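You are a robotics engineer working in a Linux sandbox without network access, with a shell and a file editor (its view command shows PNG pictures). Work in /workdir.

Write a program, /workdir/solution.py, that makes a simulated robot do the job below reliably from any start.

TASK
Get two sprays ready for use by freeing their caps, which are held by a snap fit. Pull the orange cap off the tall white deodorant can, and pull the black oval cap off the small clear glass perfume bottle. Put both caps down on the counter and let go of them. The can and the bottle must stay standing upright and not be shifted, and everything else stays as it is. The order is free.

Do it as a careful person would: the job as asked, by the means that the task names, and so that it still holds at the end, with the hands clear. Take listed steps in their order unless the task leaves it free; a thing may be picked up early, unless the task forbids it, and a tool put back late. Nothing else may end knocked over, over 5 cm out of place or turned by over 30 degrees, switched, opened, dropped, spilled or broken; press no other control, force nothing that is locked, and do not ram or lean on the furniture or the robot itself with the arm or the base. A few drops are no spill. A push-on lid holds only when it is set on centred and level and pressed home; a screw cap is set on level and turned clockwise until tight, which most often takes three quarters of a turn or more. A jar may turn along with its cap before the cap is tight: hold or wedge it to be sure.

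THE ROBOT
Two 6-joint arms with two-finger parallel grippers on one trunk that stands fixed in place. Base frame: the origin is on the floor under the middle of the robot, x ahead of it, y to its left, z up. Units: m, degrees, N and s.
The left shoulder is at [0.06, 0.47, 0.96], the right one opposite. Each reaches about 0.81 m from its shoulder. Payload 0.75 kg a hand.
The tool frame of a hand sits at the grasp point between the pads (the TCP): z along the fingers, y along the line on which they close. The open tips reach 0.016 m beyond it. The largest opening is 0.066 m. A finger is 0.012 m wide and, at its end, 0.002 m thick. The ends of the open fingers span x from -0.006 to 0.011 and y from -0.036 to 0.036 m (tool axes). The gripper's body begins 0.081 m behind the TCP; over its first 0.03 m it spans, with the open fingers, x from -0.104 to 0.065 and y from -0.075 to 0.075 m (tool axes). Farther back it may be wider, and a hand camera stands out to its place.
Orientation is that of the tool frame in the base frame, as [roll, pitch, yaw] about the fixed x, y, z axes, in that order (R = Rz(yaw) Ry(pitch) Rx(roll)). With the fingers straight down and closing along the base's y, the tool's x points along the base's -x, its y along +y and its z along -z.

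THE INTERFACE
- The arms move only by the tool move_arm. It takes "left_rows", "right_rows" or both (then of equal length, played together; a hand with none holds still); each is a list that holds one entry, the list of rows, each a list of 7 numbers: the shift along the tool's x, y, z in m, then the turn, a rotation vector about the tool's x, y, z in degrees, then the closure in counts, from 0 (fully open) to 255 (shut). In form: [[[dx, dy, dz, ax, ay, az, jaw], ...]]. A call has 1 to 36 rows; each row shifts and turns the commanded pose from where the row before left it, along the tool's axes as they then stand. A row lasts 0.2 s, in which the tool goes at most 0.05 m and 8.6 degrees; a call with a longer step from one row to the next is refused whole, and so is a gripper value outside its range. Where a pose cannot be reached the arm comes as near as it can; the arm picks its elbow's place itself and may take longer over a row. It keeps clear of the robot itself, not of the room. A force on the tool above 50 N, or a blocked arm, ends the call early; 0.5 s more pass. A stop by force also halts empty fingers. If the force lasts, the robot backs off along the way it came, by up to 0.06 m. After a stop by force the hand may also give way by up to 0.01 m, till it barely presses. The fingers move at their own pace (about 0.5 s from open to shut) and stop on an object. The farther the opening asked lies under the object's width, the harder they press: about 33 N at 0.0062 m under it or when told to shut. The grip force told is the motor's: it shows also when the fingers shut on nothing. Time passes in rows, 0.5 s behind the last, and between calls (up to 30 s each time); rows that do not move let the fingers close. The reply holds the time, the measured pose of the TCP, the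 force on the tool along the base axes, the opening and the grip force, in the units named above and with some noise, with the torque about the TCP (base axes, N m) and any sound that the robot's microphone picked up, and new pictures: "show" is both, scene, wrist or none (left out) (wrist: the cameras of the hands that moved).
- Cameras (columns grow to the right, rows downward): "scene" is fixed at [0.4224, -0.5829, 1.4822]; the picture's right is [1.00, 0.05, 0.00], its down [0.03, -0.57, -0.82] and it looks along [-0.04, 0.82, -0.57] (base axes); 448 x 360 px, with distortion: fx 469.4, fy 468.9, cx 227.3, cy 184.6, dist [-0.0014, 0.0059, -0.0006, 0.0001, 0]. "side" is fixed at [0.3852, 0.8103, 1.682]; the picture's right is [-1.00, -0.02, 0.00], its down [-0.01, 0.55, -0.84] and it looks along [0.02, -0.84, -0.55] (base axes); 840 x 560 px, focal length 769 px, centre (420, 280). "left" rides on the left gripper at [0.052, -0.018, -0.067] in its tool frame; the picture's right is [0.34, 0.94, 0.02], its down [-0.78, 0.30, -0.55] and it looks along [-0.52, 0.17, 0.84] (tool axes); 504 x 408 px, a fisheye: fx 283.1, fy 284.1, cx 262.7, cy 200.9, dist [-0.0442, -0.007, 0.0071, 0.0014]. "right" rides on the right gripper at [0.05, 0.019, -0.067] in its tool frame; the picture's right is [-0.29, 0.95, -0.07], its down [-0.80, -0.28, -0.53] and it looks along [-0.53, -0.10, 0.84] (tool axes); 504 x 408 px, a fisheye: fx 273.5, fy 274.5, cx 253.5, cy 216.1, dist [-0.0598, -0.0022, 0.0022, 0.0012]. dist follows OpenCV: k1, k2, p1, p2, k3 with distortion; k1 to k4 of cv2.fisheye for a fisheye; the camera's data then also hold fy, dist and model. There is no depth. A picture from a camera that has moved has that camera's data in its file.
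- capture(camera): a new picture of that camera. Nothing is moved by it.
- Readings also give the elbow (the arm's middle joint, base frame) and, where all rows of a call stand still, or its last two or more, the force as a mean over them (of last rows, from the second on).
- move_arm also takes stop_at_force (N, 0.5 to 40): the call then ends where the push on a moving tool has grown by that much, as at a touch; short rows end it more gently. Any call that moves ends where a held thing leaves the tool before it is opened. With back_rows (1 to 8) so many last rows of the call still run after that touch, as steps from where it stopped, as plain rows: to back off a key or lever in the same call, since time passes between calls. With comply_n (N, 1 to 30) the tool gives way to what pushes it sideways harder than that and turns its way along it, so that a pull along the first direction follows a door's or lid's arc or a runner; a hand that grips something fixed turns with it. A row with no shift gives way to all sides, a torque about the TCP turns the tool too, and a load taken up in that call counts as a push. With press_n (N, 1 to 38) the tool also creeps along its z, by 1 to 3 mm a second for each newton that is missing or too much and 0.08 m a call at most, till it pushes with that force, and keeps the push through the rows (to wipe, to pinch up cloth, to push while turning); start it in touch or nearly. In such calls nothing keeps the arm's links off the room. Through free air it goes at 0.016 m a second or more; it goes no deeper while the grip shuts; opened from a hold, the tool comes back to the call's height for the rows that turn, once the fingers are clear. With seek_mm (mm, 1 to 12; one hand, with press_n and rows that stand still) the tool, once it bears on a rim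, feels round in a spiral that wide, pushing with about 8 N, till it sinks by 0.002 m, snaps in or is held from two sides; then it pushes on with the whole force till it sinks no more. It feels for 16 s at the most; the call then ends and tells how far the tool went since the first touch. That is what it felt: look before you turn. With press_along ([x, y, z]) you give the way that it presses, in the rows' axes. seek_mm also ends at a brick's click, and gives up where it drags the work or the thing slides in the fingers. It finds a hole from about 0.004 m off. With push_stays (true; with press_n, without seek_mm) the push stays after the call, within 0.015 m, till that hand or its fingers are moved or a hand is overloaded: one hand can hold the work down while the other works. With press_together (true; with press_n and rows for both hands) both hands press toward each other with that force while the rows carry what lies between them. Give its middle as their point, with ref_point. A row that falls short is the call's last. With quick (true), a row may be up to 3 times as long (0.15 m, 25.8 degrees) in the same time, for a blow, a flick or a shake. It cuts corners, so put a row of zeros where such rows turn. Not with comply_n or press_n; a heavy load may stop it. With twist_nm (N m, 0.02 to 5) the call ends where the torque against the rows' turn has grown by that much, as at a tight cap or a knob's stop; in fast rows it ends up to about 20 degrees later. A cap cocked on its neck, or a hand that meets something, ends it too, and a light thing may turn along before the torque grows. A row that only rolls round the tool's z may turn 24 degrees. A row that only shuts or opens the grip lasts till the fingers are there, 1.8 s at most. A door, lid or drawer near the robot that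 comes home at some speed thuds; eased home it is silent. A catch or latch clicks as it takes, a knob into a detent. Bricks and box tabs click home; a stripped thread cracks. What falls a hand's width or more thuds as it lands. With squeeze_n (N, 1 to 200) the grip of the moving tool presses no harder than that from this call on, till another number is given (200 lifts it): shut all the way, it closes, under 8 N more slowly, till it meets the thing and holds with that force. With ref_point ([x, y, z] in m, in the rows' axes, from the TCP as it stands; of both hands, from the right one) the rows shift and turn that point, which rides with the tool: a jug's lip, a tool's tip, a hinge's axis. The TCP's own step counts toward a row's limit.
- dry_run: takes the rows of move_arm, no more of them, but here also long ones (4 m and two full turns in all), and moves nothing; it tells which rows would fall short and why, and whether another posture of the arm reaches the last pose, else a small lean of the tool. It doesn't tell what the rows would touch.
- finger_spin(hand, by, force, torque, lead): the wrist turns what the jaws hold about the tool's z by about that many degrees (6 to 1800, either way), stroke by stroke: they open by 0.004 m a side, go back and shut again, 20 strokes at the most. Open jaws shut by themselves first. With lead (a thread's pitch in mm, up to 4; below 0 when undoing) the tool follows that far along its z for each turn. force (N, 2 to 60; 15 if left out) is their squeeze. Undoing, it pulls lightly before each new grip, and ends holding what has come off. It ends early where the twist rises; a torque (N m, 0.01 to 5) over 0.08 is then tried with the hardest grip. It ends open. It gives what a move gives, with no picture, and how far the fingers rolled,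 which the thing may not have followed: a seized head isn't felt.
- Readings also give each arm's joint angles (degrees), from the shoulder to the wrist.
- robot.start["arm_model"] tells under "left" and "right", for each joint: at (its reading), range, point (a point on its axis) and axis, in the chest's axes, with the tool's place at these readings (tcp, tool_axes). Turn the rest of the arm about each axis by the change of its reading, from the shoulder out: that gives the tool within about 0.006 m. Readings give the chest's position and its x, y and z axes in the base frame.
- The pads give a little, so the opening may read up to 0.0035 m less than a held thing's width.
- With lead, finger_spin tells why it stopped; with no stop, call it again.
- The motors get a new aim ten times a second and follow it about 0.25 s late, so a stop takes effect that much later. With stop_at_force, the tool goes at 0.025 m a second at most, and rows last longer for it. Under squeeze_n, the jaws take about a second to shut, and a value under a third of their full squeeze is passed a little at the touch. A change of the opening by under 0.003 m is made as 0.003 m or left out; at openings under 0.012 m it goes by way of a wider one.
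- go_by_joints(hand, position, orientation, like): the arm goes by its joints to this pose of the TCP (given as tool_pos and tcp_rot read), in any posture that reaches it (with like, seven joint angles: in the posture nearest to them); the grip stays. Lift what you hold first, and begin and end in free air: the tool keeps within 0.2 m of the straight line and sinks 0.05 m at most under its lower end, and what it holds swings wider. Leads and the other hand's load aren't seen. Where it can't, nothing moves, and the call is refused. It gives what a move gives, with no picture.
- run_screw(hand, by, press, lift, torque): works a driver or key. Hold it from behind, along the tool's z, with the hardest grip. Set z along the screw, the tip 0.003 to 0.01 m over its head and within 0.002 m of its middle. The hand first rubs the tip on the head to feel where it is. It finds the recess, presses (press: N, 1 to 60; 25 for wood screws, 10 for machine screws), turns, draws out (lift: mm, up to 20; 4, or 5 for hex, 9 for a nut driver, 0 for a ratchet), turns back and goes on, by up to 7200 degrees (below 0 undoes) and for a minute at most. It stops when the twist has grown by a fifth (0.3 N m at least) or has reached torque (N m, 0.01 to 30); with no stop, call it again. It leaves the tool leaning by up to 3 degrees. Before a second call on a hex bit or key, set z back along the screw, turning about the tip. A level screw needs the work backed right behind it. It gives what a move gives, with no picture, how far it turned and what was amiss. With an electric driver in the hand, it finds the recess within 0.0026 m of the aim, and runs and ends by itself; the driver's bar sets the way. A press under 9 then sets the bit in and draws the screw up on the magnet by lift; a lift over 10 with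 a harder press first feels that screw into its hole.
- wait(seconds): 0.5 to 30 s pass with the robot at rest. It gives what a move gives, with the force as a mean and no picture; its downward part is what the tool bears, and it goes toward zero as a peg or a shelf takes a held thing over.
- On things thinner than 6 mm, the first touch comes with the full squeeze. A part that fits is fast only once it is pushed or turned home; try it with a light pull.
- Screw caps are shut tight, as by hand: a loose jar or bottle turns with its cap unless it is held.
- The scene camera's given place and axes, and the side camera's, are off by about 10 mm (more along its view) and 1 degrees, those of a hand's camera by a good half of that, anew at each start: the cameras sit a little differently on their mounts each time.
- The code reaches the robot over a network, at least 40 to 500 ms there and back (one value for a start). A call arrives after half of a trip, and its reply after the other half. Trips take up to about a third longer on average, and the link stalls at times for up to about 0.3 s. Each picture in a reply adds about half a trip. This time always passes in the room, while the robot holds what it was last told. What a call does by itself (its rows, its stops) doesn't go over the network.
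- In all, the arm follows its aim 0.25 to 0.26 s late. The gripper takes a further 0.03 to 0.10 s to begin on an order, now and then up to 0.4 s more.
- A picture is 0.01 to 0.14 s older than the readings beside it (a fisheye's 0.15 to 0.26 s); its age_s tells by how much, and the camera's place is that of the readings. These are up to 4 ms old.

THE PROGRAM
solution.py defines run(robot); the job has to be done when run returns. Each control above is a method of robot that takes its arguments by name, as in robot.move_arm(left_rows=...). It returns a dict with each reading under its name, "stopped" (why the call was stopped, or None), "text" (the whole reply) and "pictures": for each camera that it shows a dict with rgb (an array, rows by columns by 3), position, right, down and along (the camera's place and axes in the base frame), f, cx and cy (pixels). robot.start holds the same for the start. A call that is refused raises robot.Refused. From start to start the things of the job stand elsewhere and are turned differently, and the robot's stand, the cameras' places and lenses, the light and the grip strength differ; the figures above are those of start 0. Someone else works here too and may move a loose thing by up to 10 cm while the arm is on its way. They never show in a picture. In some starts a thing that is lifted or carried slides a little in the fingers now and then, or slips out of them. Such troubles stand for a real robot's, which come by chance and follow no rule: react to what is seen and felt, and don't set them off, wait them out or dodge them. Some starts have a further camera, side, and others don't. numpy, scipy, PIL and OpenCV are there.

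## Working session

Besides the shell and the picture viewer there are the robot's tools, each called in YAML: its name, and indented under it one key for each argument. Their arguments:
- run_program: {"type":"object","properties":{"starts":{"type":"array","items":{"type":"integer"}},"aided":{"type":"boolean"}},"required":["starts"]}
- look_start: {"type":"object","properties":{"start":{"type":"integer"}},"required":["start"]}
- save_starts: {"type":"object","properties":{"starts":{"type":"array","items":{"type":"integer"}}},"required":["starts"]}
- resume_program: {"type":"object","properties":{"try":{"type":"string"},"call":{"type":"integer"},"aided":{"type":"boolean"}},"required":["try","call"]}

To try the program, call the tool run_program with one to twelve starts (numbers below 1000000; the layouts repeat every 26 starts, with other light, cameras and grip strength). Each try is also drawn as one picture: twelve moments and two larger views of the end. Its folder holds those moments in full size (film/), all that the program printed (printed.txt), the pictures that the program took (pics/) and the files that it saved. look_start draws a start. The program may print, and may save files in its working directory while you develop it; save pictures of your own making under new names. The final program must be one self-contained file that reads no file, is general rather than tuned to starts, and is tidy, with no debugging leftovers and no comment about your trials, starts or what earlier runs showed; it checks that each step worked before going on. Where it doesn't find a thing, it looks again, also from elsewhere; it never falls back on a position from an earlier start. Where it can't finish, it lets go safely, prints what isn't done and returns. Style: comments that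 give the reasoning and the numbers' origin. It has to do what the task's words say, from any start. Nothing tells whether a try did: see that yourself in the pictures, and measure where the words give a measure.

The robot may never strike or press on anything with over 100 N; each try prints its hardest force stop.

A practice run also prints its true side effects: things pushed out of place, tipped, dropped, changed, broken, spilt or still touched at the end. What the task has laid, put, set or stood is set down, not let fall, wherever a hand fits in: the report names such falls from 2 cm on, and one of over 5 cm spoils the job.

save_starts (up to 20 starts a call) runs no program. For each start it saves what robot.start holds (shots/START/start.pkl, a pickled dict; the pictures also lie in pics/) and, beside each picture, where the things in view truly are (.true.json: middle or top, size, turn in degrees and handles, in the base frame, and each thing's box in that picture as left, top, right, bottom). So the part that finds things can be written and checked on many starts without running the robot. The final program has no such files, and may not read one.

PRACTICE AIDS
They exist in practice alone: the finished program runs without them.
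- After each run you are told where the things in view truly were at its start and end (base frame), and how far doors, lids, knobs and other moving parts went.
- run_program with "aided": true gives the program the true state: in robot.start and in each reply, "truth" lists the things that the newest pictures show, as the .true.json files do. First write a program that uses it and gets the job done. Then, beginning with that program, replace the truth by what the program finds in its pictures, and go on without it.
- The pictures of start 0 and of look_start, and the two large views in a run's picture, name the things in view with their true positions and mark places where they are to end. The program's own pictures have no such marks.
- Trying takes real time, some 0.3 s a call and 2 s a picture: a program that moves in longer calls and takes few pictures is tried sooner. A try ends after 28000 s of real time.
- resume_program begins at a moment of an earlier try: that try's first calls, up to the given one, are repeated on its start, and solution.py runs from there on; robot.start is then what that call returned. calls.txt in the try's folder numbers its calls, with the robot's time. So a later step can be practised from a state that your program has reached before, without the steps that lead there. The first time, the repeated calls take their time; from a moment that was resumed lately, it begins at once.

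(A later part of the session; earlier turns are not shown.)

run_program:
  starts: [2106,2099,2082,2107,2108,2109,2113,2114,2116,2117,2122,2145]

```text
start 2106: the program ran to its end; ended at 268 s after 131 calls; force stops 0; side effects: none; picture: runs/048_start2106/film.png
truly, at the start (base frame, m): deodorant can middle [0.528, -0.005, 0.957], turned -147.0 degrees; small perfume bottle middle [0.504, -0.12, 0.894], turned -80.0 degrees; black perfume cap middle [0.504, -0.12, 0.941], turned -80.0 degrees; deodorant cap middle [0.528, -0.005, 1.06], turned -147.0 degrees
truly, at the end (base frame, m): deodorant can middle [0.529, -0.005, 0.957], turned -147.0 degrees; small perfume bottle middle [0.505, -0.12, 0.894], turned -80.0 degrees; deodorant cap middle [0.532, -0.223, 0.88], turned -152.0 degrees; black perfume cap middle [0.419, -0.059, 0.872], turned -105.0 degrees
truly, parts that move: left vanity cupboard door turns from 0 (shut) to 108 (open) degrees: 0 at the start, 0 to 0 on the way, 0 at the end; top vanity drawer slides from 0 (shut) to 575 (open) mm: 0 at the start, 0 to 0 on the way, 0 at the end; mirror light button slides from 0 (shut) to 3 (open) mm: -0 at the start, -0 to -0 on the way, -0 at the end; small perfume button slides from 0 (shut) to 3 (open) mm: -0 at the start, -0 to -0 on the way, -0 at the end; toothbrush button slides from 0 (shut) to 2 (open) mm: -0 at the start, -0 to -0 on the way, -0 at the end

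start 2099: the program ran to its end; ended at 264 s after 130 calls; force stops 0; side effects: none; picture: runs/048_start2099/film.png
truly, at the start (base frame, m): deodorant can middle [0.375, 0.106, 0.96], turned -56.0 degrees; small perfume bottle middle [0.426, -0.23, 0.896], turned -84.0 degrees; deodorant cap middle [0.375, 0.106, 1.062], turned -56.0 degrees; black perfume cap middle [0.426, -0.23, 0.943], turned -84.0 degrees
truly, at the end (base frame, m): deodorant can middle [0.374, 0.106, 0.96], turned -56.0 degrees; small perfume bottle middle [0.426, -0.23, 0.896], turned -83.0 degrees; deodorant button middle [0.374, 0.106, 1.063], slid to -0.0 (shut 0.0, open 0.003); small perfume button middle [0.426, -0.23, 0.935], slid to -0.0 (shut 0.0, open 0.003); black perfume cap middle [0.37, -0.1, 0.874], turned -165.0 degrees; hairbrush middle [0.619, -0.172, 0.885], turned -98.0 degrees; deodorant cap middle [0.517, 0.036, 0.883], turned -56.0 degrees; yellow sponge middle [0.609, -0.375, 0.878]
truly, parts that move: mirror light button slides from 0 (shut) to 3 (open) mm: -0 at the start, -0 to -0 on the way, -0 at the end; left vanity cupboard door turns from 0 (shut) to 108 (open) degrees: 0 at the start, 0 to 0 on the way, 0 at the end; small perfume button slides from 0 (shut) to 3 (open) mm: -0 at the start, -0 to -0 on the way, -0 at the end; top vanity drawer slides from 0 (shut) to 575 (open) mm: 0 at the start, 0 to 0 on the way, 0 at the end; dryer switch slides from 0 (shut) to 16 (open) mm: -0 at the start, -0 to -0 on the way, -0 at the end; second vanity drawer slides from 0 (shut) to 575 (open) mm: 0 at the start, 0 to 0 on the way, 0 at the end; toothbrush button slides from 0 (shut) to 2 (open) mm: -0 at the start, -0 to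 -0 on the way, -0 at the end; deodorant button slides from 0 (shut) to 3 (open) mm: -0 at the start, -0 to -0 on the way, -0 at the end

start 2082: the program ran to its end; ended at 266 s after 125 calls; force stops 0; side effects: none; picture: runs/048_start2082/film.png
truly, at the start (base frame, m): deodorant can middle [0.368, 0.006, 0.953], turned -83.0 degrees; small perfume bottle middle [0.463, -0.147, 0.89], turned -86.0 degrees; deodorant cap middle [0.368, 0.006, 1.055], turned -83.0 degrees; black perfume cap middle [0.463, -0.147, 0.937], turned -86.0 degrees
truly, at the end (base frame, m): deodorant can middle [0.368, 0.007, 0.953], turned -81.0 degrees; small perfume bottle middle [0.463, -0.148, 0.89], turned -85.0 degrees; deodorant button middle [0.368, 0.007, 1.056], slid to -0.0 (shut 0.0, open 0.003); small perfume button middle [0.463, -0.148, 0.928], slid to -0.0 (shut 0.0, open 0.003); deodorant cap middle [0.395, -0.228, 0.876], turned -96.0 degrees; yellow sponge middle [0.616, -0.306, 0.872]
truly, parts that move: toothbrush button slides from 0 (shut) to 2 (open) mm: -0 at the start, -0 to -0 on the way, -0 at the end; left vanity cupboard door turns from 0 (shut) to 108 (open) degrees: 0 at the start, 0 to 0 on the way, 0 at the end; top vanity drawer slides from 0 (shut) to 575 (open) mm: 0 at the start, 0 to 0 on the way, 0 at the end; second vanity drawer slides from 0 (shut) to 575 (open) mm: 0 at the start, 0 to 0 on the way, 0 at the end; small perfume button slides from 0 (shut) to 3 (open) mm: -0 at the start, -0 to -0 on the way, -0 at the end; deodorant button slides from 0 (shut) to 3 (open) mm: -0 at the start, -0 to -0 on the way, -0 at the end

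start 2107: the program ran to its end; ended at 248 s after 125 calls; force stops 0; side effects: none; picture: runs/048_start2107/film.png
truly, at the start (base frame, m): deodorant can middle [0.396, 0.055, 0.959], turned 173.0 degrees; small perfume bottle middle [0.435, -0.217, 0.895], turned -90.0 degrees; black perfume cap middle [0.435, -0.217, 0.942], turned -90.0 degrees; deodorant cap middle [0.396, 0.055, 1.061], turned 173.0 degrees; hairbrush middle [0.582, -0.129, 0.884], turned -118.0 degrees; yellow sponge middle [0.591, -0.361, 0.877]
truly, at the end (base frame, m): deodorant can middle [0.397, 0.055, 0.959], turned 174.0 degrees; small perfume bottle middle [0.436, -0.218, 0.895], turned -90.0 degrees; deodorant button middle [0.397, 0.055, 1.062], slid to -0.0 (shut 0.0, open 0.003); small perfume button middle [0.436, -0.218, 0.934], slid to -0.0 (shut 0.0, open 0.003); black perfume cap middle [0.347, -0.129, 0.873], turned -137.0 degrees; deodorant cap middle [0.459, 0.189, 0.882], turned 162.0 degrees; hairbrush middle [0.582, -0.129, 0.884], turned -118.0 degrees
truly, parts that move: toothbrush button slides from 0 (shut) to 2 (open) mm: -0 at the start, -0 to -0 on the way, -0 at the end; mirror light button slides from 0 (shut) to 3 (open) mm: -0 at the start, -0 to -0 on the way, -0 at the end; left vanity cupboard door turns from 0 (shut) to 108 (open) degrees: 0 at the start, 0 to 0 on the way, 0 at the end; small perfume button slides from 0 (shut) to 3 (open) mm: -0 at the start, -0 to -0 on the way, -0 at the end; top vanity drawer slides from 0 (shut) to 575 (open) mm: 0 at the start, 0 to 0 on the way, 0 at the end; second vanity drawer slides from 0 (shut) to 575 (open) mm: 0 at the start, 0 to 0 on the way, 0 at the end;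 dryer switch slides from 0 (shut) to 16 (open) mm: -0 at the start, -0 to -0 on the way, -0 at the end; third vanity drawer slides from 0 (shut) to 575 (open) mm: 0 at the start, 0 to 0 on the way, 0 at the end

start 2108: the program ran to its end; ended at 309 s after 124 calls; force stops 0; side effects: none; picture: runs/048_start2108/film.png
truly, at the start (base frame, m): deodorant can middle [0.368, 0.006, 0.953], turned -83.0 degrees; small perfume bottle middle [0.463, -0.147, 0.89], turned -86.0 degrees; deodorant cap middle [0.368, 0.006, 1.055], turned -83.0 degrees; black perfume cap middle [0.463, -0.147, 0.937], turned -86.0 degrees
truly, at the end (base frame, m): deodorant can middle [0.369, 0.006, 0.953], turned -83.0 degrees; small perfume bottle middle [0.465, -0.147, 0.89], turned -86.0 degrees; deodorant button middle [0.369, 0.006, 1.056], slid to -0.0 (shut 0.0, open 0.003); small perfume button middle [0.465, -0.147, 0.928], slid to -0.0 (shut 0.0, open 0.003); deodorant cap middle [0.427, -0.24, 0.876], turned -99.0 degrees; black perfume cap middle [0.602, 0.031, 0.867], turned 49.0 degrees
truly, parts that move: toothbrush button slides from 0 (shut) to 2 (open) mm: -0 at the start, -0 to -0 on the way, -0 at the end; mirror light button slides from 0 (shut) to 3 (open) mm: -0 at the start, -0 to -0 on the way, -0 at the end; left vanity cupboard door turns from 0 (shut) to 108 (open) degrees: 0 at the start, 0 to 0 on the way, 0 at the end; top vanity drawer slides from 0 (shut) to 575 (open) mm: 0 at the start, 0 to 0 on the way, 0 at the end; second vanity drawer slides from 0 (shut) to 575 (open) mm: 0 at the start, 0 to 0 on the way, 0 at the end; small perfume button slides from 0 (shut) to 3 (open) mm: -0 at the start, -0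 to -0 on the way, -0 at the end; deodorant button slides from 0 (shut) to 3 (open) mm: -0 at the start, -0 to -0 on the way, -0 at the end

start 2109: the program ran to its end; ended at 534 s after 249 calls; force stops 0; side effects: none; picture: runs/048_start2109/film.png
truly, at the start (base frame, m): deodorant can middle [0.588, 0.136, 0.956], turned -55.0 degrees; small perfume bottle middle [0.526, -0.128, 0.893], turned -87.0 degrees; black perfume cap middle [0.526, -0.128, 0.94], turned -87.0 degrees; deodorant cap middle [0.588, 0.136, 1.059], turned -55.0 degrees
truly, at the end (base frame, m): deodorant can middle [0.593, 0.123, 0.957], turned -59.0 degrees; small perfume bottle middle [0.529, -0.131, 0.893], turned -87.0 degrees; deodorant button middle [0.593, 0.123, 1.06], slid to -0.0 (shut 0.0, open 0.003); small perfume button middle [0.529, -0.131, 0.931], slid to -0.0 (shut 0.0, open 0.003); deodorant cap middle [0.525, 0.225, 0.879], turned -69.0 degrees; black perfume cap middle [0.489, -0.037, 0.871], turned -157.0 degrees
truly, parts that move: toothbrush button slides from 0 (shut) to 2 (open) mm: -0 at the start, -0 to -0 on the way, -0 at the end; top vanity drawer slides from 0 (shut) to 575 (open) mm: 0 at the start, 0 to 0 on the way, 0 at the end; left vanity cupboard door turns from 0 (shut) to 108 (open) degrees: 0 at the start, 0 to 0 on the way, 0 at the end; mirror light button slides from 0 (shut) to 3 (open) mm: -0 at the start, -0 to -0 on the way, -0 at the end; small perfume button slides from 0 (shut) to 3 (open) mm: -0 at the start, -0 to -0 on the way, -0 at the end; dryer switch slides from 0 (shut) to 16 (open) mm: -0 at the start, -0 to -0 on the way, -0 at the end; second vanity drawer slides from 0 (shut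) to 575 (open) mm: 0 at the start, 0 to 0 on the way, 0 at the end; deodorant button slides from 0 (shut) to 3 (open) mm: -0 at the start, -0 to -0 on the way, -0 at the end
Setback: the cap of the deodorant can has not popped; the fingers slid by 0.014 m.
Setback: the cap of the deodorant can has not popped; the fingers slid by 0.007 m.

start 2113: the program ran to its end; ended at 306 s after 145 calls; force stops 4, the hardest at 50 N; side effects: none; picture: runs/048_start2113/film.png
truly, at the start (base frame, m): deodorant can middle [0.349, 0.05, 0.945], turned -149.0 degrees; small perfume bottle middle [0.461, -0.136, 0.882], turned -92.0 degrees; deodorant cap middle [0.349, 0.05, 1.047], turned -149.0 degrees; black perfume cap middle [0.461, -0.136, 0.929], turned -92.0 degrees
truly, at the end (base frame, m): deodorant can middle [0.347, 0.054, 0.945], turned -148.0 degrees; small perfume bottle middle [0.463, -0.137, 0.882], turned -91.0 degrees; deodorant button middle [0.347, 0.054, 1.048], slid to -0.0 (shut 0.0, open 0.003); small perfume button middle [0.463, -0.137, 0.92], slid to -0.0 (shut 0.0, open 0.003); deodorant cap middle [0.489, 0.12, 0.868], turned -148.0 degrees; black perfume cap middle [0.504, -0.042, 0.873], turned -94.0 degrees
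truly, parts that move: left vanity cupboard door turns from 0 (shut) to 108 (open) degrees: 0 at the start, 0 to 0 on the way, 0 at the end; mirror light button slides from 0 (shut) to 3 (open) mm: -0 at the start, -0 to -0 on the way, -0 at the end; small perfume button slides from 0 (shut) to 3 (open) mm: -0 at the start, -0 to -0 on the way, -0 at the end; top vanity drawer slides from 0 (shut) to 575 (open) mm: 0 at the start, 0 to 0 on the way, 0 at the end; second vanity drawer slides from 0 (shut) to 575 (open) mm: 0 at the start, 0 to 0 on the way, 0 at the end; deodorant button slides from 0 (shut) to 3 (open) mm: -0 at the start, -0 to -0 on the way, -0 at the end

start 2114: the program ran to its end; ended at 296 s after 137 calls; force stops 0; side effects: none; picture: runs/048_start2114/film.png
truly, at the start (base frame, m): deodorant can middle [0.389, -0.004, 0.964], turned 67.0 degrees; small perfume bottle middle [0.458, -0.192, 0.9], turned -97.0 degrees; deodorant cap middle [0.389, -0.004, 1.066], turned 67.0 degrees; black perfume cap middle [0.458, -0.192, 0.947], turned -97.0 degrees
truly, at the end (base frame, m): deodorant can middle [0.388, -0.003, 0.964], turned 67.0 degrees; small perfume bottle middle [0.458, -0.193, 0.9], turned -97.0 degrees; small perfume button middle [0.458, -0.193, 0.939], slid to -0.0 (shut 0.0, open 0.003); black perfume cap middle [0.36, -0.178, 0.892], turned -107.0 degrees; yellow sponge middle [0.602, -0.38, 0.883]; deodorant button middle [0.388, -0.003, 1.067], slid to -0.0 (shut 0.0, open 0.003); deodorant cap middle [0.413, 0.1, 0.887], turned 70.0 degrees; lid middle [0.703, -0.379, 0.918], turned -95.0 degrees; rinsing jug middle [0.687, -0.537, 0.934], turned -150.0 degrees; clay mask jar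 middle [0.703, -0.379, 0.894], turned -95.0 degrees
truly, parts that move: left vanity cupboard door turns from 0 (shut) to 108 (open) degrees: 0 at the start, 0 to 0 on the way, 0 at the end; top vanity drawer slides from 0 (shut) to 575 (open) mm: 0 at the start, 0 to 0 on the way, 0 at the end; small perfume button slides from 0 (shut) to 3 (open) mm: -0 at the start, -0 to -0 on the way, -0 at the end; second vanity drawer slides from 0 (shut) to 575 (open) mm: 0 at the start, 0 to 0 on the way, 0 at the end; deodorant button slides from 0 (shut) to 3 (open) mm: -0 at the start, -0 to -0 on the way, -0 at the end

start 2116: the program ran to its end; ended at 239 s after 120 calls; force stops 0; side effects: none; picture: runs/048_start2116/film.png
truly, at the start (base frame, m): deodorant can middle [0.477, -0.009, 0.955], turned 6.0 degrees; small perfume bottle middle [0.436, -0.124, 0.892], turned -108.0 degrees; deodorant cap middle [0.477, -0.009, 1.057], turned 6.0 degrees; black perfume cap middle [0.436, -0.124, 0.939], turned -108.0 degrees; hairbrush middle [0.576, -0.128, 0.881], turned -88.0 degrees; yellow sponge middle [0.584, -0.322, 0.874]; nail brush middle [0.604, 0.208, 0.878], turned -123.0 degrees
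truly, at the end (base frame, m): deodorant can middle [0.478, -0.008, 0.955], turned 6.0 degrees; small perfume bottle middle [0.438, -0.127, 0.892], turned -104.0 degrees; small perfume button middle [0.438, -0.127, 0.93], slid to -0.0 (shut 0.0, open 0.003); deodorant button middle [0.478, -0.008, 1.058], slid to -0.0 (shut 0.0, open 0.003); black perfume cap middle [0.437, -0.24, 0.883], turned -107.0 degrees; yellow sponge middle [0.584, -0.322, 0.874]; deodorant cap middle [0.362, 0.0, 0.878], turned 6.0 degrees; nail brush middle [0.604, 0.208, 0.878], turned -123.0 degrees; hairbrush middle [0.576, -0.128, 0.881], turned -88.0 degrees
truly, parts that move: toothbrush button slides from 0 (shut) to 2 (open) mm: -0 at the start, -0 to -0 on the way, -0 at the end; left vanity cupboard door turns from 0 (shut) to 108 (open) degrees: 0 at the start, 0 to 0 on the way, 0 at the end; top vanity drawer slides from 0 (shut) to 575 (open) mm: 0 at the start, 0 to 0 on the way, 0 at the end; mirror light button slides from 0 (shut) to 3 (open) mm: -0 at the start, -0 to -0 on the way, -0 at the end; small perfume button slides from 0 (shut) to 3 (open) mm: -0 at the start, -0 to -0 on the way, -0 at the end; deodorant button slides from 0 (shut) to 3 (open) mm: -0 at the start, -0 to -0 on the way, -0 at the end

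start 2117: the program ran to its end; ended at 263 s after 131 calls; force stops 0; side effects: none; picture: runs/048_start2117/film.png
truly, at the start (base frame, m): deodorant can middle [0.54, 0.008, 0.957], turned 76.0 degrees; small perfume bottle middle [0.461, -0.129, 0.894], turned -75.0 degrees; black perfume cap middle [0.461, -0.129, 0.941], turned -75.0 degrees; deodorant cap middle [0.54, 0.008, 1.059], turned 76.0 degrees
truly, at the end (base frame, m): deodorant can middle [0.541, 0.009, 0.957], turned 76.0 degrees; small perfume bottle middle [0.464, -0.13, 0.894], turned -75.0 degrees; small perfume button middle [0.464, -0.13, 0.932], slid to -0.0 (shut 0.0, open 0.003); deodorant button middle [0.541, 0.009, 1.06], slid to -0.0 (shut 0.0, open 0.003); deodorant cap middle [0.525, -0.22, 0.88], turned 78.0 degrees; black perfume cap middle [0.433, -0.033, 0.885], turned -73.0 degrees; nail brush middle [0.626, 0.193, 0.88], turned -76.0 degrees
truly, parts that move: mirror light button slides from 0 (shut) to 3 (open) mm: -0 at the start, -0 to -0 on the way, -0 at the end; left vanity cupboard door turns from 0 (shut) to 108 (open) degrees: 0 at the start, 0 to 0 on the way, 0 at the end; small perfume button slides from 0 (shut) to 3 (open) mm: -0 at the start, -0 to -0 on the way, -0 at the end; toothbrush button slides from 0 (shut) to 2 (open) mm: -0 at the start, -0 to -0 on the way, -0 at the end; top vanity drawer slides from 0 (shut) to 575 (open) mm: 0 at the start, 0 to 0 on the way, 0 at the end; deodorant button slides from 0 (shut) to 3 (open) mm: -0 at the start, -0 to -0 on the way, -0 at the end

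start 2122: the program ran to its end; ended at 236 s after 124 calls; force stops 0; side effects: none; picture: runs/048_start2122/film.png
truly, at the start (base frame, m): deodorant can middle [0.389, 0.108, 0.961], turned 67.0 degrees; small perfume bottle middle [0.511, -0.193, 0.898], turned -87.0 degrees; deodorant cap middle [0.389, 0.108, 1.063], turned 67.0 degrees; black perfume cap middle [0.511, -0.193, 0.945], turned -87.0 degrees
truly, at the end (base frame, m): deodorant can middle [0.389, 0.108, 0.961], turned 67.0 degrees; small perfume bottle middle [0.511, -0.194, 0.898], turned -87.0 degrees; deodorant button middle [0.389, 0.108, 1.064], slid to -0.0 (shut 0.0, open 0.003); small perfume button middle [0.511, -0.194, 0.936], slid to -0.0 (shut 0.0, open 0.003); deodorant cap middle [0.508, 0.227, 0.884], turned 77.0 degrees; black perfume cap middle [0.451, -0.139, 0.876], turned -118.0 degrees
truly, parts that move: top vanity drawer slides from 0 (shut) to 575 (open) mm: 0 at the start, 0 to 0 on the way, 0 at the end; toothbrush button slides from 0 (shut) to 2 (open) mm: -0 at the start, -0 to -0 on the way, -0 at the end; left vanity cupboard door turns from 0 (shut) to 108 (open) degrees: 0 at the start, 0 to 0 on the way, 0 at the end; small perfume button slides from 0 (shut) to 3 (open) mm: -0 at the start, -0 to -0 on the way, -0 at the end; second vanity drawer slides from 0 (shut) to 575 (open) mm: 0 at the start, 0 to 0 on the way, 0 at the end; dryer switch slides from 0 (shut) to 16 (open) mm: -0 at the start, -0 to -0 on the way, -0 at the end; third vanity drawer slides from 0 (shut) to 575 (open) mm: 0 at the start, 0 to 0 on the way, 0 at the end; deodorant button slides from 0 (shut) to 3 (open) mm: -0 at the start, -0 to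 -0 on the way, -0 at the end

start 2145: the program ran to its end; ended at 292 s after 125 calls; force stops 0; side effects: none; picture: runs/048_start2145/film.png
truly, at the start (base frame, m): deodorant can middle [0.386, -0.021, 0.947], turned -89.0 degrees; small perfume bottle middle [0.458, -0.171, 0.883], turned -84.0 degrees; deodorant cap middle [0.386, -0.021, 1.049], turned -89.0 degrees; black perfume cap middle [0.458, -0.171, 0.93], turned -84.0 degrees; hairbrush middle [0.6, -0.108, 0.872], turned -140.0 degrees; yellow sponge middle [0.605, -0.35, 0.865]
truly, at the end (base frame, m): deodorant can middle [0.386, -0.021, 0.947], turned -89.0 degrees; small perfume bottle middle [0.459, -0.171, 0.883], turned -83.0 degrees; deodorant button middle [0.386, -0.021, 1.05], slid to -0.0 (shut 0.0, open 0.003); small perfume button middle [0.459, -0.171, 0.922], slid to -0.0 (shut 0.0, open 0.003); deodorant cap middle [0.489, 0.091, 0.87], turned -89.0 degrees; yellow sponge middle [0.605, -0.35, 0.865]; hairbrush middle [0.6, -0.108, 0.872], turned -140.0 degrees
truly, parts that move: left vanity cupboard door turns from 0 (shut) to 108 (open) degrees: 0 at the start, 0 to 0 on the way, 0 at the end; top vanity drawer slides from 0 (shut) to 575 (open) mm: 0 at the start, 0 to 0 on the way, 0 at the end; mirror light button slides from 0 (shut) to 3 (open) mm: -0 at the start, -0 to -0 on the way, -0 at the end; small perfume button slides from 0 (shut) to 3 (open) mm: -0 at the start, -0 to -0 on the way, -0 at the end; dryer switch slides from 0 (shut) to 16 (open) mm: -0 at the start, -0 to -0 on the way, -0 at the end; second vanity drawer slides from 0 (shut) to 575 (open) mm: 0 at the start, 0 to 0 on the way, 0 at the end; third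 vanity drawer slides from 0 (shut) to 575 (open) mm: 0 at the start, 0 to 0 on the way, 0 at the end; deodorant button slides from 0 (shut) to 3 (open) mm: -0 at the start, -0 to -0 on the way, -0 at the end
```

```bash
cd /workdir; cat dev/build.sh; wc -l dev/main.py; cat runs/048_start2109/dbg.txt | cut -c1-220 | head -150
```

```text
cd /workdir/dev; if [ "$1" = final ]; then cp main.py ../solution.py; else cat main.py wrap.py $2 > ../solution.py; fi
1387 dev/main.py
    cap perf left match 0.98 seen [ 536.5 -131.4  933.6] 102 ok -> [ 530.6 -135.5  857.1] 99
    cap perf left match 0.98 seen [ 529.8 -131.   940.7] 97 ok -> [ 529.3 -133.2  861. ] 98
    cap perf right match 0.97 seen [ 550.3 -135.2  932.2] 86 ok -> [ 535.4 -132.   858.7] 97
    cap perf right match 0.95 seen [ 543.4 -134.4  936.2] 94 ok -> [ 537.6 -129.1  859.6] 97
    cap deod left match 0.90 seen [ 600.2  134.3 1053.9] 0 ok -> [600.4 134.8 859.4] 0
    cap deod right match 0.88 seen [ 612.6  135.8 1059.1] 0 ok -> [599.6 135.2 861.3] 0
    cap deod left match 0.88 seen [ 601.5  133.7 1053.4] 0 ok -> [599.9 134.7 861.2] 0
    cap deod left match 0.84 seen [ 592.2  133.2 1059.9] 0 ok -> [597.8 135.7 862.2] 0
    cap deod left match 0.76 seen [ 593.2  133.3 1059.5] 0 ok -> [597.7 135.8 862.3] 0
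#12 survey [('perfume bottle', array([ 535.3, -129.1,  862.3]), 97), ('deodorant can', array([597.7, 135.8, 862.3]), 0)] mount [0.98, 0.97] off [ 0.3 -0.1 -0.5 -1.6 -2.2 -0.2 -0.  -0.  -0.4 -0.2 -1.9 -5.1] [ 0.2  0.6  0.
plan perfume bottle hold right head 0 pitch 38 h 0.027 short 0.004 so 0 w 23.0 | pull left head -175 pitch 16 h 0.085 short 0.004 so 0 w 17.6 gaps 38 60 11 10s
    cap perf left match 0.95 seen [ 533.1 -128.2  945.2] 93 ok -> [ 535.  -129.8  862.5] 96
    cap perf right match 0.97 seen [ 541.3 -126.3  933.4] 88 ok -> [ 535.4 -129.7  862.3] 96
#16 sight FAILED deodorant can ['left', 'right']
    cap perf left match 0.96 seen [ 535.3 -128.6  942. ] 92 ok -> [ 534.8 -129.8  863. ] 95
    cap perf right match 0.98 seen [ 539.8 -127.3  935.3] 91 ok -> [ 535.  -129.6  862.9] 95
#19 sight FAILED deodorant can ['left', 'right']
    cap perf left match 0.94 seen [ 535.2 -129.2  941.3] 92 ok -> [ 535.  -129.7  863.2] 94
    cap perf left match 0.94 seen [ 534.8 -129.7  941.7] 91 ok -> [ 535.1 -129.7  863.5] 94
    cap perf left match 0.99 seen [ 538.3 -134.5  936.4] 99 ok -> [ 533.7 -130.5  862.9] 94
    cap perf right match 0.94 seen [ 532.8 -129.4  941.7] 92 ok -> [ 533.6 -130.3  863.1] 93
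    cap deod left match 0.90 seen [ 600.4  131.9 1057.4] 0 ok -> [596.9 132.5 863.1] 0
    cap deod right match 0.82 seen [ 601.4  152.7 1059.9] 0 ok -> [597.2 133.3 862.9] 0
    cap perf right match 0.94 seen [ 534.2 -129.1  941.9] 93 ok -> [ 534.4 -129.6  862.8] 93
    cap perf right match 0.92 seen [ 533.9 -128.4  941.3] 96 ok -> [ 534.4 -129.5  862.6] 93
#33 opening right 0.037 0.037
#34 slid right [0.2 0.3 0.6]
#34 settle right 0.19 [0.2 0.3 0.6] [ 0.3  0.1 -0.1] q [ 20.8  41.9  73.2  58.8  63.8 -96.3] [-15.8, -6.3, 2.7]
#36 took right head 0 pitch 38 h 0.027 short 0.004 so 0 w 23.0 0.0216 31.1 []
#37 opening left 0.0319 0.0319
#39 sight FAILED deodorant can ['left']
#40 opening left 0.0319 0.0319
#41 slid left [ 1.2 -0.2 -1.8]
#46 settle left 1.78 [ 1.8  0.1 -0.8] [0.2 0.3 0.1] q [-43.6  66.4  27.6 -65.6  39.2  73.2] [-21.9, 18.9, 3.9]
#49 took left head -172 pitch 16 h 0.085 short 0.004 so 0 w 17.9 0.0168 32.9 []
   !! 54 heard: pop
PULLED perf left r 0.76 pitch 16 ff 21 pop grip 32.8 open 0.0168 0.0168 holder drift [ 1.1 -2.4 -0.3]
    pull 50 l [2.1 0.7 4.5] F[-31.  26.  -9.] 0.0168 r [ 1.  -0.3  5. ] F[-3. -2. 12.] 0.0216
    pull 51 l [3.1 1.2 7.2] F[-30.  27. -10.] 0.0168 r [ 1.8 -0.6  7.6] F[-1. -1. 13.] 0.0216
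    pull 52 l [2.8 1.  7.4] F[-14.  12. -11.] 0.0168 r [ 1.8 -0.6  7.9] F[ 0.  0. 12.] 0.0216
    pull 53 l [ 2.1 -0.3  6.9] F[ 21. -17. -17.] 0.0168 r [ 1.9 -1.5  7.3] F[-8. -5. 12.] 0.0216
    pull 54 l [ 3.9 -1.3 42.4] F[-1.  2. -7.] 0.0168 r [ 1.1 -2.4 -0.2] F[5. 1. 9.] 0.0216
    pull 55 l [ 5.3 -1.2 54.8] F[-14.  11.   1.] 0.0168 r [ 1.1 -2.4 -0.3] F[6. 1. 9.] 0.0216
#69 opening left 0.0214 0.021
#70 opening left 0.0414 0.0412
#71 put [485.  -30.  902.2] [902.6 898.9 897.3 893.2 891.2 888.4 887.9 887.7 881.5 881.3] []
#75 opening right 0.037 0.0367
loose perfume bottle 2 True [495.8 -34.9 871.7]
loose perfume bottle 6 True [496.  -39.3 871.6]
    cap deod left match 0.95 seen [ 604.   130.2 1055.1] 0 ok -> [598.2 133.  862.5] 0
    cap deod left match 0.94 seen [ 603.6  130.4 1055.3] 0 ok -> [598.6 132.8 862.5] 0
    cap deod right match 0.90 seen [ 605.4  139.1 1055.5] 0 ok -> [598.2 133.3 862.5] 0
    cap deod left match 0.84 seen [ 596.2  132.4 1058.3] 0 ok -> [598.  133.2 862.5] 0
    cap deod left match 0.79 seen [ 597.3  132.5 1057.8] 0 ok -> [597.9 133.1 862.5] 0
    cap deod right match 0.63 seen [ 606.7  140.1 1054.6] 0 ok -> [598.  133.1 862.5] 0
#86 survey [('perfume bottle', array([ 534.5, -129.6,  862.5]), 93), ('deodorant can', array([598. , 133.1, 862.5]), 0)] mount [0.98, 0.97] off [ 0.4 -0.  -0.5 -1.7 -2.6  0.1 -0.2  0.2 -0.3 -0.  -1.9 -4.8] [ 0.1  0.9 -1.
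plan deodorant can hold right head 53 pitch 0 h 0.12 short 0.01 so 0 w 46.0 | pull left head -34 pitch 44 h 0.192 short 0.009 so 0 w 37.0 gaps 45 57 52 3s
    cap deod left match 0.84 seen [ 597.5  133.3 1060.6] 0 ok -> [597.7 133.2 862.6] 0
    cap deod left match 0.88 seen [ 596.6  133.8 1059.4] 0 ok -> [597.1 133.4 862.7] 0
    cap deod left match 0.94 seen [ 602.2  131.2 1055.7] 0 ok -> [597.3 133.3 862.9] 0
    cap deod right match 0.89 seen [ 599.8  133.3 1061. ] 0 ok -> [597.5 133.1 862.8] 0
    cap deod right match 0.92 seen [ 597.1  133.4 1061. ] 0 ok -> [597.4 133.  862.8] 0
    cap deod right match 0.69 seen [ 597.4  133.4 1059.7] 0 ok -> [597.3 133.  863. ] 0
#101 opening right 0.06 0.0596
#102 slid right [-1.   0.5 -0.7]
#103 settle right 0.27 [ 0.5  0.3 -0.2] [0.1 0.1 0.1] q [  46.6   69.2   25.7  122.9   10.7 -118.2] [-2.6, -12.4, 12.9]
#105 took right head 54 pitch 0 h 0.12 short 0.01 so 0 w 46.0 0.0445 31.7 []
#106 opening left 0.051 0.051
#107 opening left 0.051 0.051
#108 slid left [1.7 1.5 2.6]
#111 settle left 0.66 [-0.  -0.8  0.3] [-0.   0.2  0. ] q [-32.1  26.4  63.9  -0.3  47.    2.5] [3.2, -2.9, 4.8]
#114 took left head -34 pitch 44 h 0.192 short 0.009 so 0 w 37.0 0.0365 32.1 []
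   !! 125 stops so far: 1 | stopped in row 3 (left hand): the arm was blocked; the commanded pose is now the measured one
   !! 126 stops so far: 1
PULLED deod left r 0.64 pitch 44 ff 39  grip 27.0 open 0.0365 0.0307 holder drift [  8.3 -10.2   0.4]
    pull 115 l [-0.1  0.  -0.2] F[-11.   7. -16.] 0.0365 r [-0.3  0.2  0. ] F[-1. -3. 10.] 0.0445
    pull 116 l [-0.2  0.  -0.3] F[ -3.   1. -14.] 0.0365 r [-0.3  0.2  0. ] F[-1. -3. 11.] 0.0445
    pull 117 l [ 0.1 -0.4  0.1] F[ -2.   1. -18.] 0.0365 r [ 0.1 -0.2  0.3] F[ 1. -1.  8.] 0.0445
    pull 118 l [ 0.4 -0.9  0.9] F[ 11.  -7. -12.] 0.0363 r [ 0.5 -0.9  0.1] F[ 1. -1. 11.] 0.0445
    pull 119 l [ 0.1 -2.6  1.7] F[  3.  -4. -19.] 0.0363 r [ 0.7 -2.2  0.3] F[2. 8. 5.] 0.0445
    pull 120 l [ 0.8 -3.3  3.2] F[  8.  -5. -18.] 0.0359 r [ 1.7 -3.2  0.1] F[ 2.  2. 12.] 0.0445
    pull 121 l [ 1.3 -5.   6.9] F[  3.  -2. -23.] 0.0349 r [ 3.2 -5.3  0.5] F[ 3. 12.  8.] 0.0445
    pull 122 l [ 1.5 -5.7  7.9] F[ 12. -10. -19.] 0.0344 r [ 4.2 -6.2  0.5] F[ 3. 10.  9.] 0.0445
    pull 123 l [ 1.7 -5.9  8.9] F[ 15. -13. -19.] 0.0344 r [ 4.6 -6.6  0.5] F[ 3. 10.  9.] 0.0445
    pull 124 l [ 1.9 -6.8 10.3] F[ 16. -14. -19.] 0.0336 r [ 5.1 -7.6  0.3] F[ 4. 10.  8.] 0.0445
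    pull 125 l [ 3.1 -8.1 14. ] F[0. 0. 2.] 0.0313 r [  8.6 -10.1   0.4] F[ 4. 15. -8.] 0.0447
    pull 126 l [ 2.3 -8.2 14. ] F[ 20. -15.   3.] 0.0307 r [  8.3 -10.2   0.4] F[ 3.  7. -4.] 0.0447
   !! 127 stops so far: 1
   !! 128 stops so far: 1
#128 opening left 0.051 0.0514
   !! 129 stops so far: 1
   !! 130 stops so far: 1
   !! 131 stops so far: 1
   !! 132 stops so far: 1
   !! 133 stops so far: 1
   !! 134 stops so far: 1
#134 opening right 0.06 0.0596
   !! 135 stops so far: 1
   !! 136 stops so far: 1
   !! 137 stops so far: 1
   !! 138 stops so far: 1
   !! 141 stops so far: 1
   !! 142 stops so far: 1
    cap deod left match 0.91 seen [ 610.2  123.  1055.2] 0 ok -> [603.4 126.3 863. ] 0
    cap deod left match 0.91 seen [ 609.4  123.4 1055.6] 0 ok -> [603.6 126.2 863. ] 0
    cap deod left match 0.86 seen [ 601.5  125.1 1058.1] 0 ok -> [603. 126. 863.] 0
    cap deod left match 0.86 seen [ 601.5  125.1 1058.1] 0 ok -> [602.7 125.9 863. ] 0
    cap deod right match 0.80 seen [ 610.8  131.1 1055.1] 0 ok -> [602.8 125.8 863. ] 0
#146 survey [('perfume bottle', array([ 534.2, -129.4,  863. ]), 94), ('deodorant can', array([602.8, 125.8, 863. ]), 0)] mount [0.98, 0.97] off [ 0.3 -0.1 -0.4 -1.7 -2.6  0.1 -0.1  0.2 -0.4 -0.1 -1.9 -4.8] [ 0.4  0.8 -0
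plan deodorant can hold right head 40 pitch 0 h 0.12 short 0.01 so 0 w 46.0 | pull left head -34 pitch 44 h 0.192 short 0.009 so 0 w 37.0 gaps 45 57 49 3s
   !! 147 stops so far: 1
   !! 148 stops so far: 1
    cap deod left match 0.86 seen [ 602.4  125.9 1060.5] 0 ok -> [602.7 125.8 863. ] 0
   !! 150 stops so far: 1
    cap deod left match 0.86 seen [ 602.6  125.9 1060. ] 0 ok -> [602.7 125.8 863.1] 0
   !! 152 stops so far: 1
   !! 153 stops so far: 1
   !! 154 stops so far: 1
    cap deod left match 0.89 seen [ 610.1  122.7 1055.2] 0 ok -> [602.8 125.7 863.1] 0
    cap deod right match 0.73 seen [ 601.8  127.4 1061. ] 0 ok -> [602.3 125.9 863.1] 0
   !! 157 stops so far: 1
    cap deod right match 0.89 seen [ 602.6  126.6 1058.8] 0 ok -> [602.5 126.2 863.2] 0
   !! 159 stops so far: 1
    cap deod right match 0.65 seen [ 604.3  127.1 1061.8] 0 ok -> [602.5 126.3 863.2] 0
   !! 161 stops so far: 1
#161 opening right 0.06 0.0596
   !! 162 stops so far: 1
#162 slid right [ 0.2 -1.  -0.1]
#162 settle right 0.93 [ 0.2 -1.  -0.1] [-0.  -0.2  0.1] q [  50.5   68.2   27.7 -119.3   13.3  124.6] [-12.1, -6.0, 11.5]
   !! 163 stops so far: 1
   !! 164 stops so far: 1
#164 took right head 40 pitch 0 h 0.12 short 0.01 so 0 w 46.0 0.0443 32.0 []
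   !! 165 stops so far: 1
#165 opening left 0.051 0.051
   !! 166 stops so far: 1
#166 opening left 0.051 0.051
   !! 167 stops so far: 1
#167 slid left [ 0.6  0.5 -0.3]
#167 settle left 0.72 [ 0.6  0.5 -0.3] [ 0.2 -0.   0.1] q [-32.3  28.4  59.3  -0.   49.6   2.5] [-18.3, 12.3, -6.8]
   !! 168 stops so far: 1
   !! 169 stops so far: 1
   !! 170 stops so far: 1
#170 took left head -34 pitch 44 h 0.2 short 0.009 so 0 w 37.0 0.0355 31.8 []
   !! 171 stops so far: 1
   !! 172 stops so far: 1
   !! 173 stops so far: 1
   !! 174 stops so far: 1
   !! 175 stops so far: 1
   !! 176 stops so far: 1
   !! 177 stops so far: 1
```

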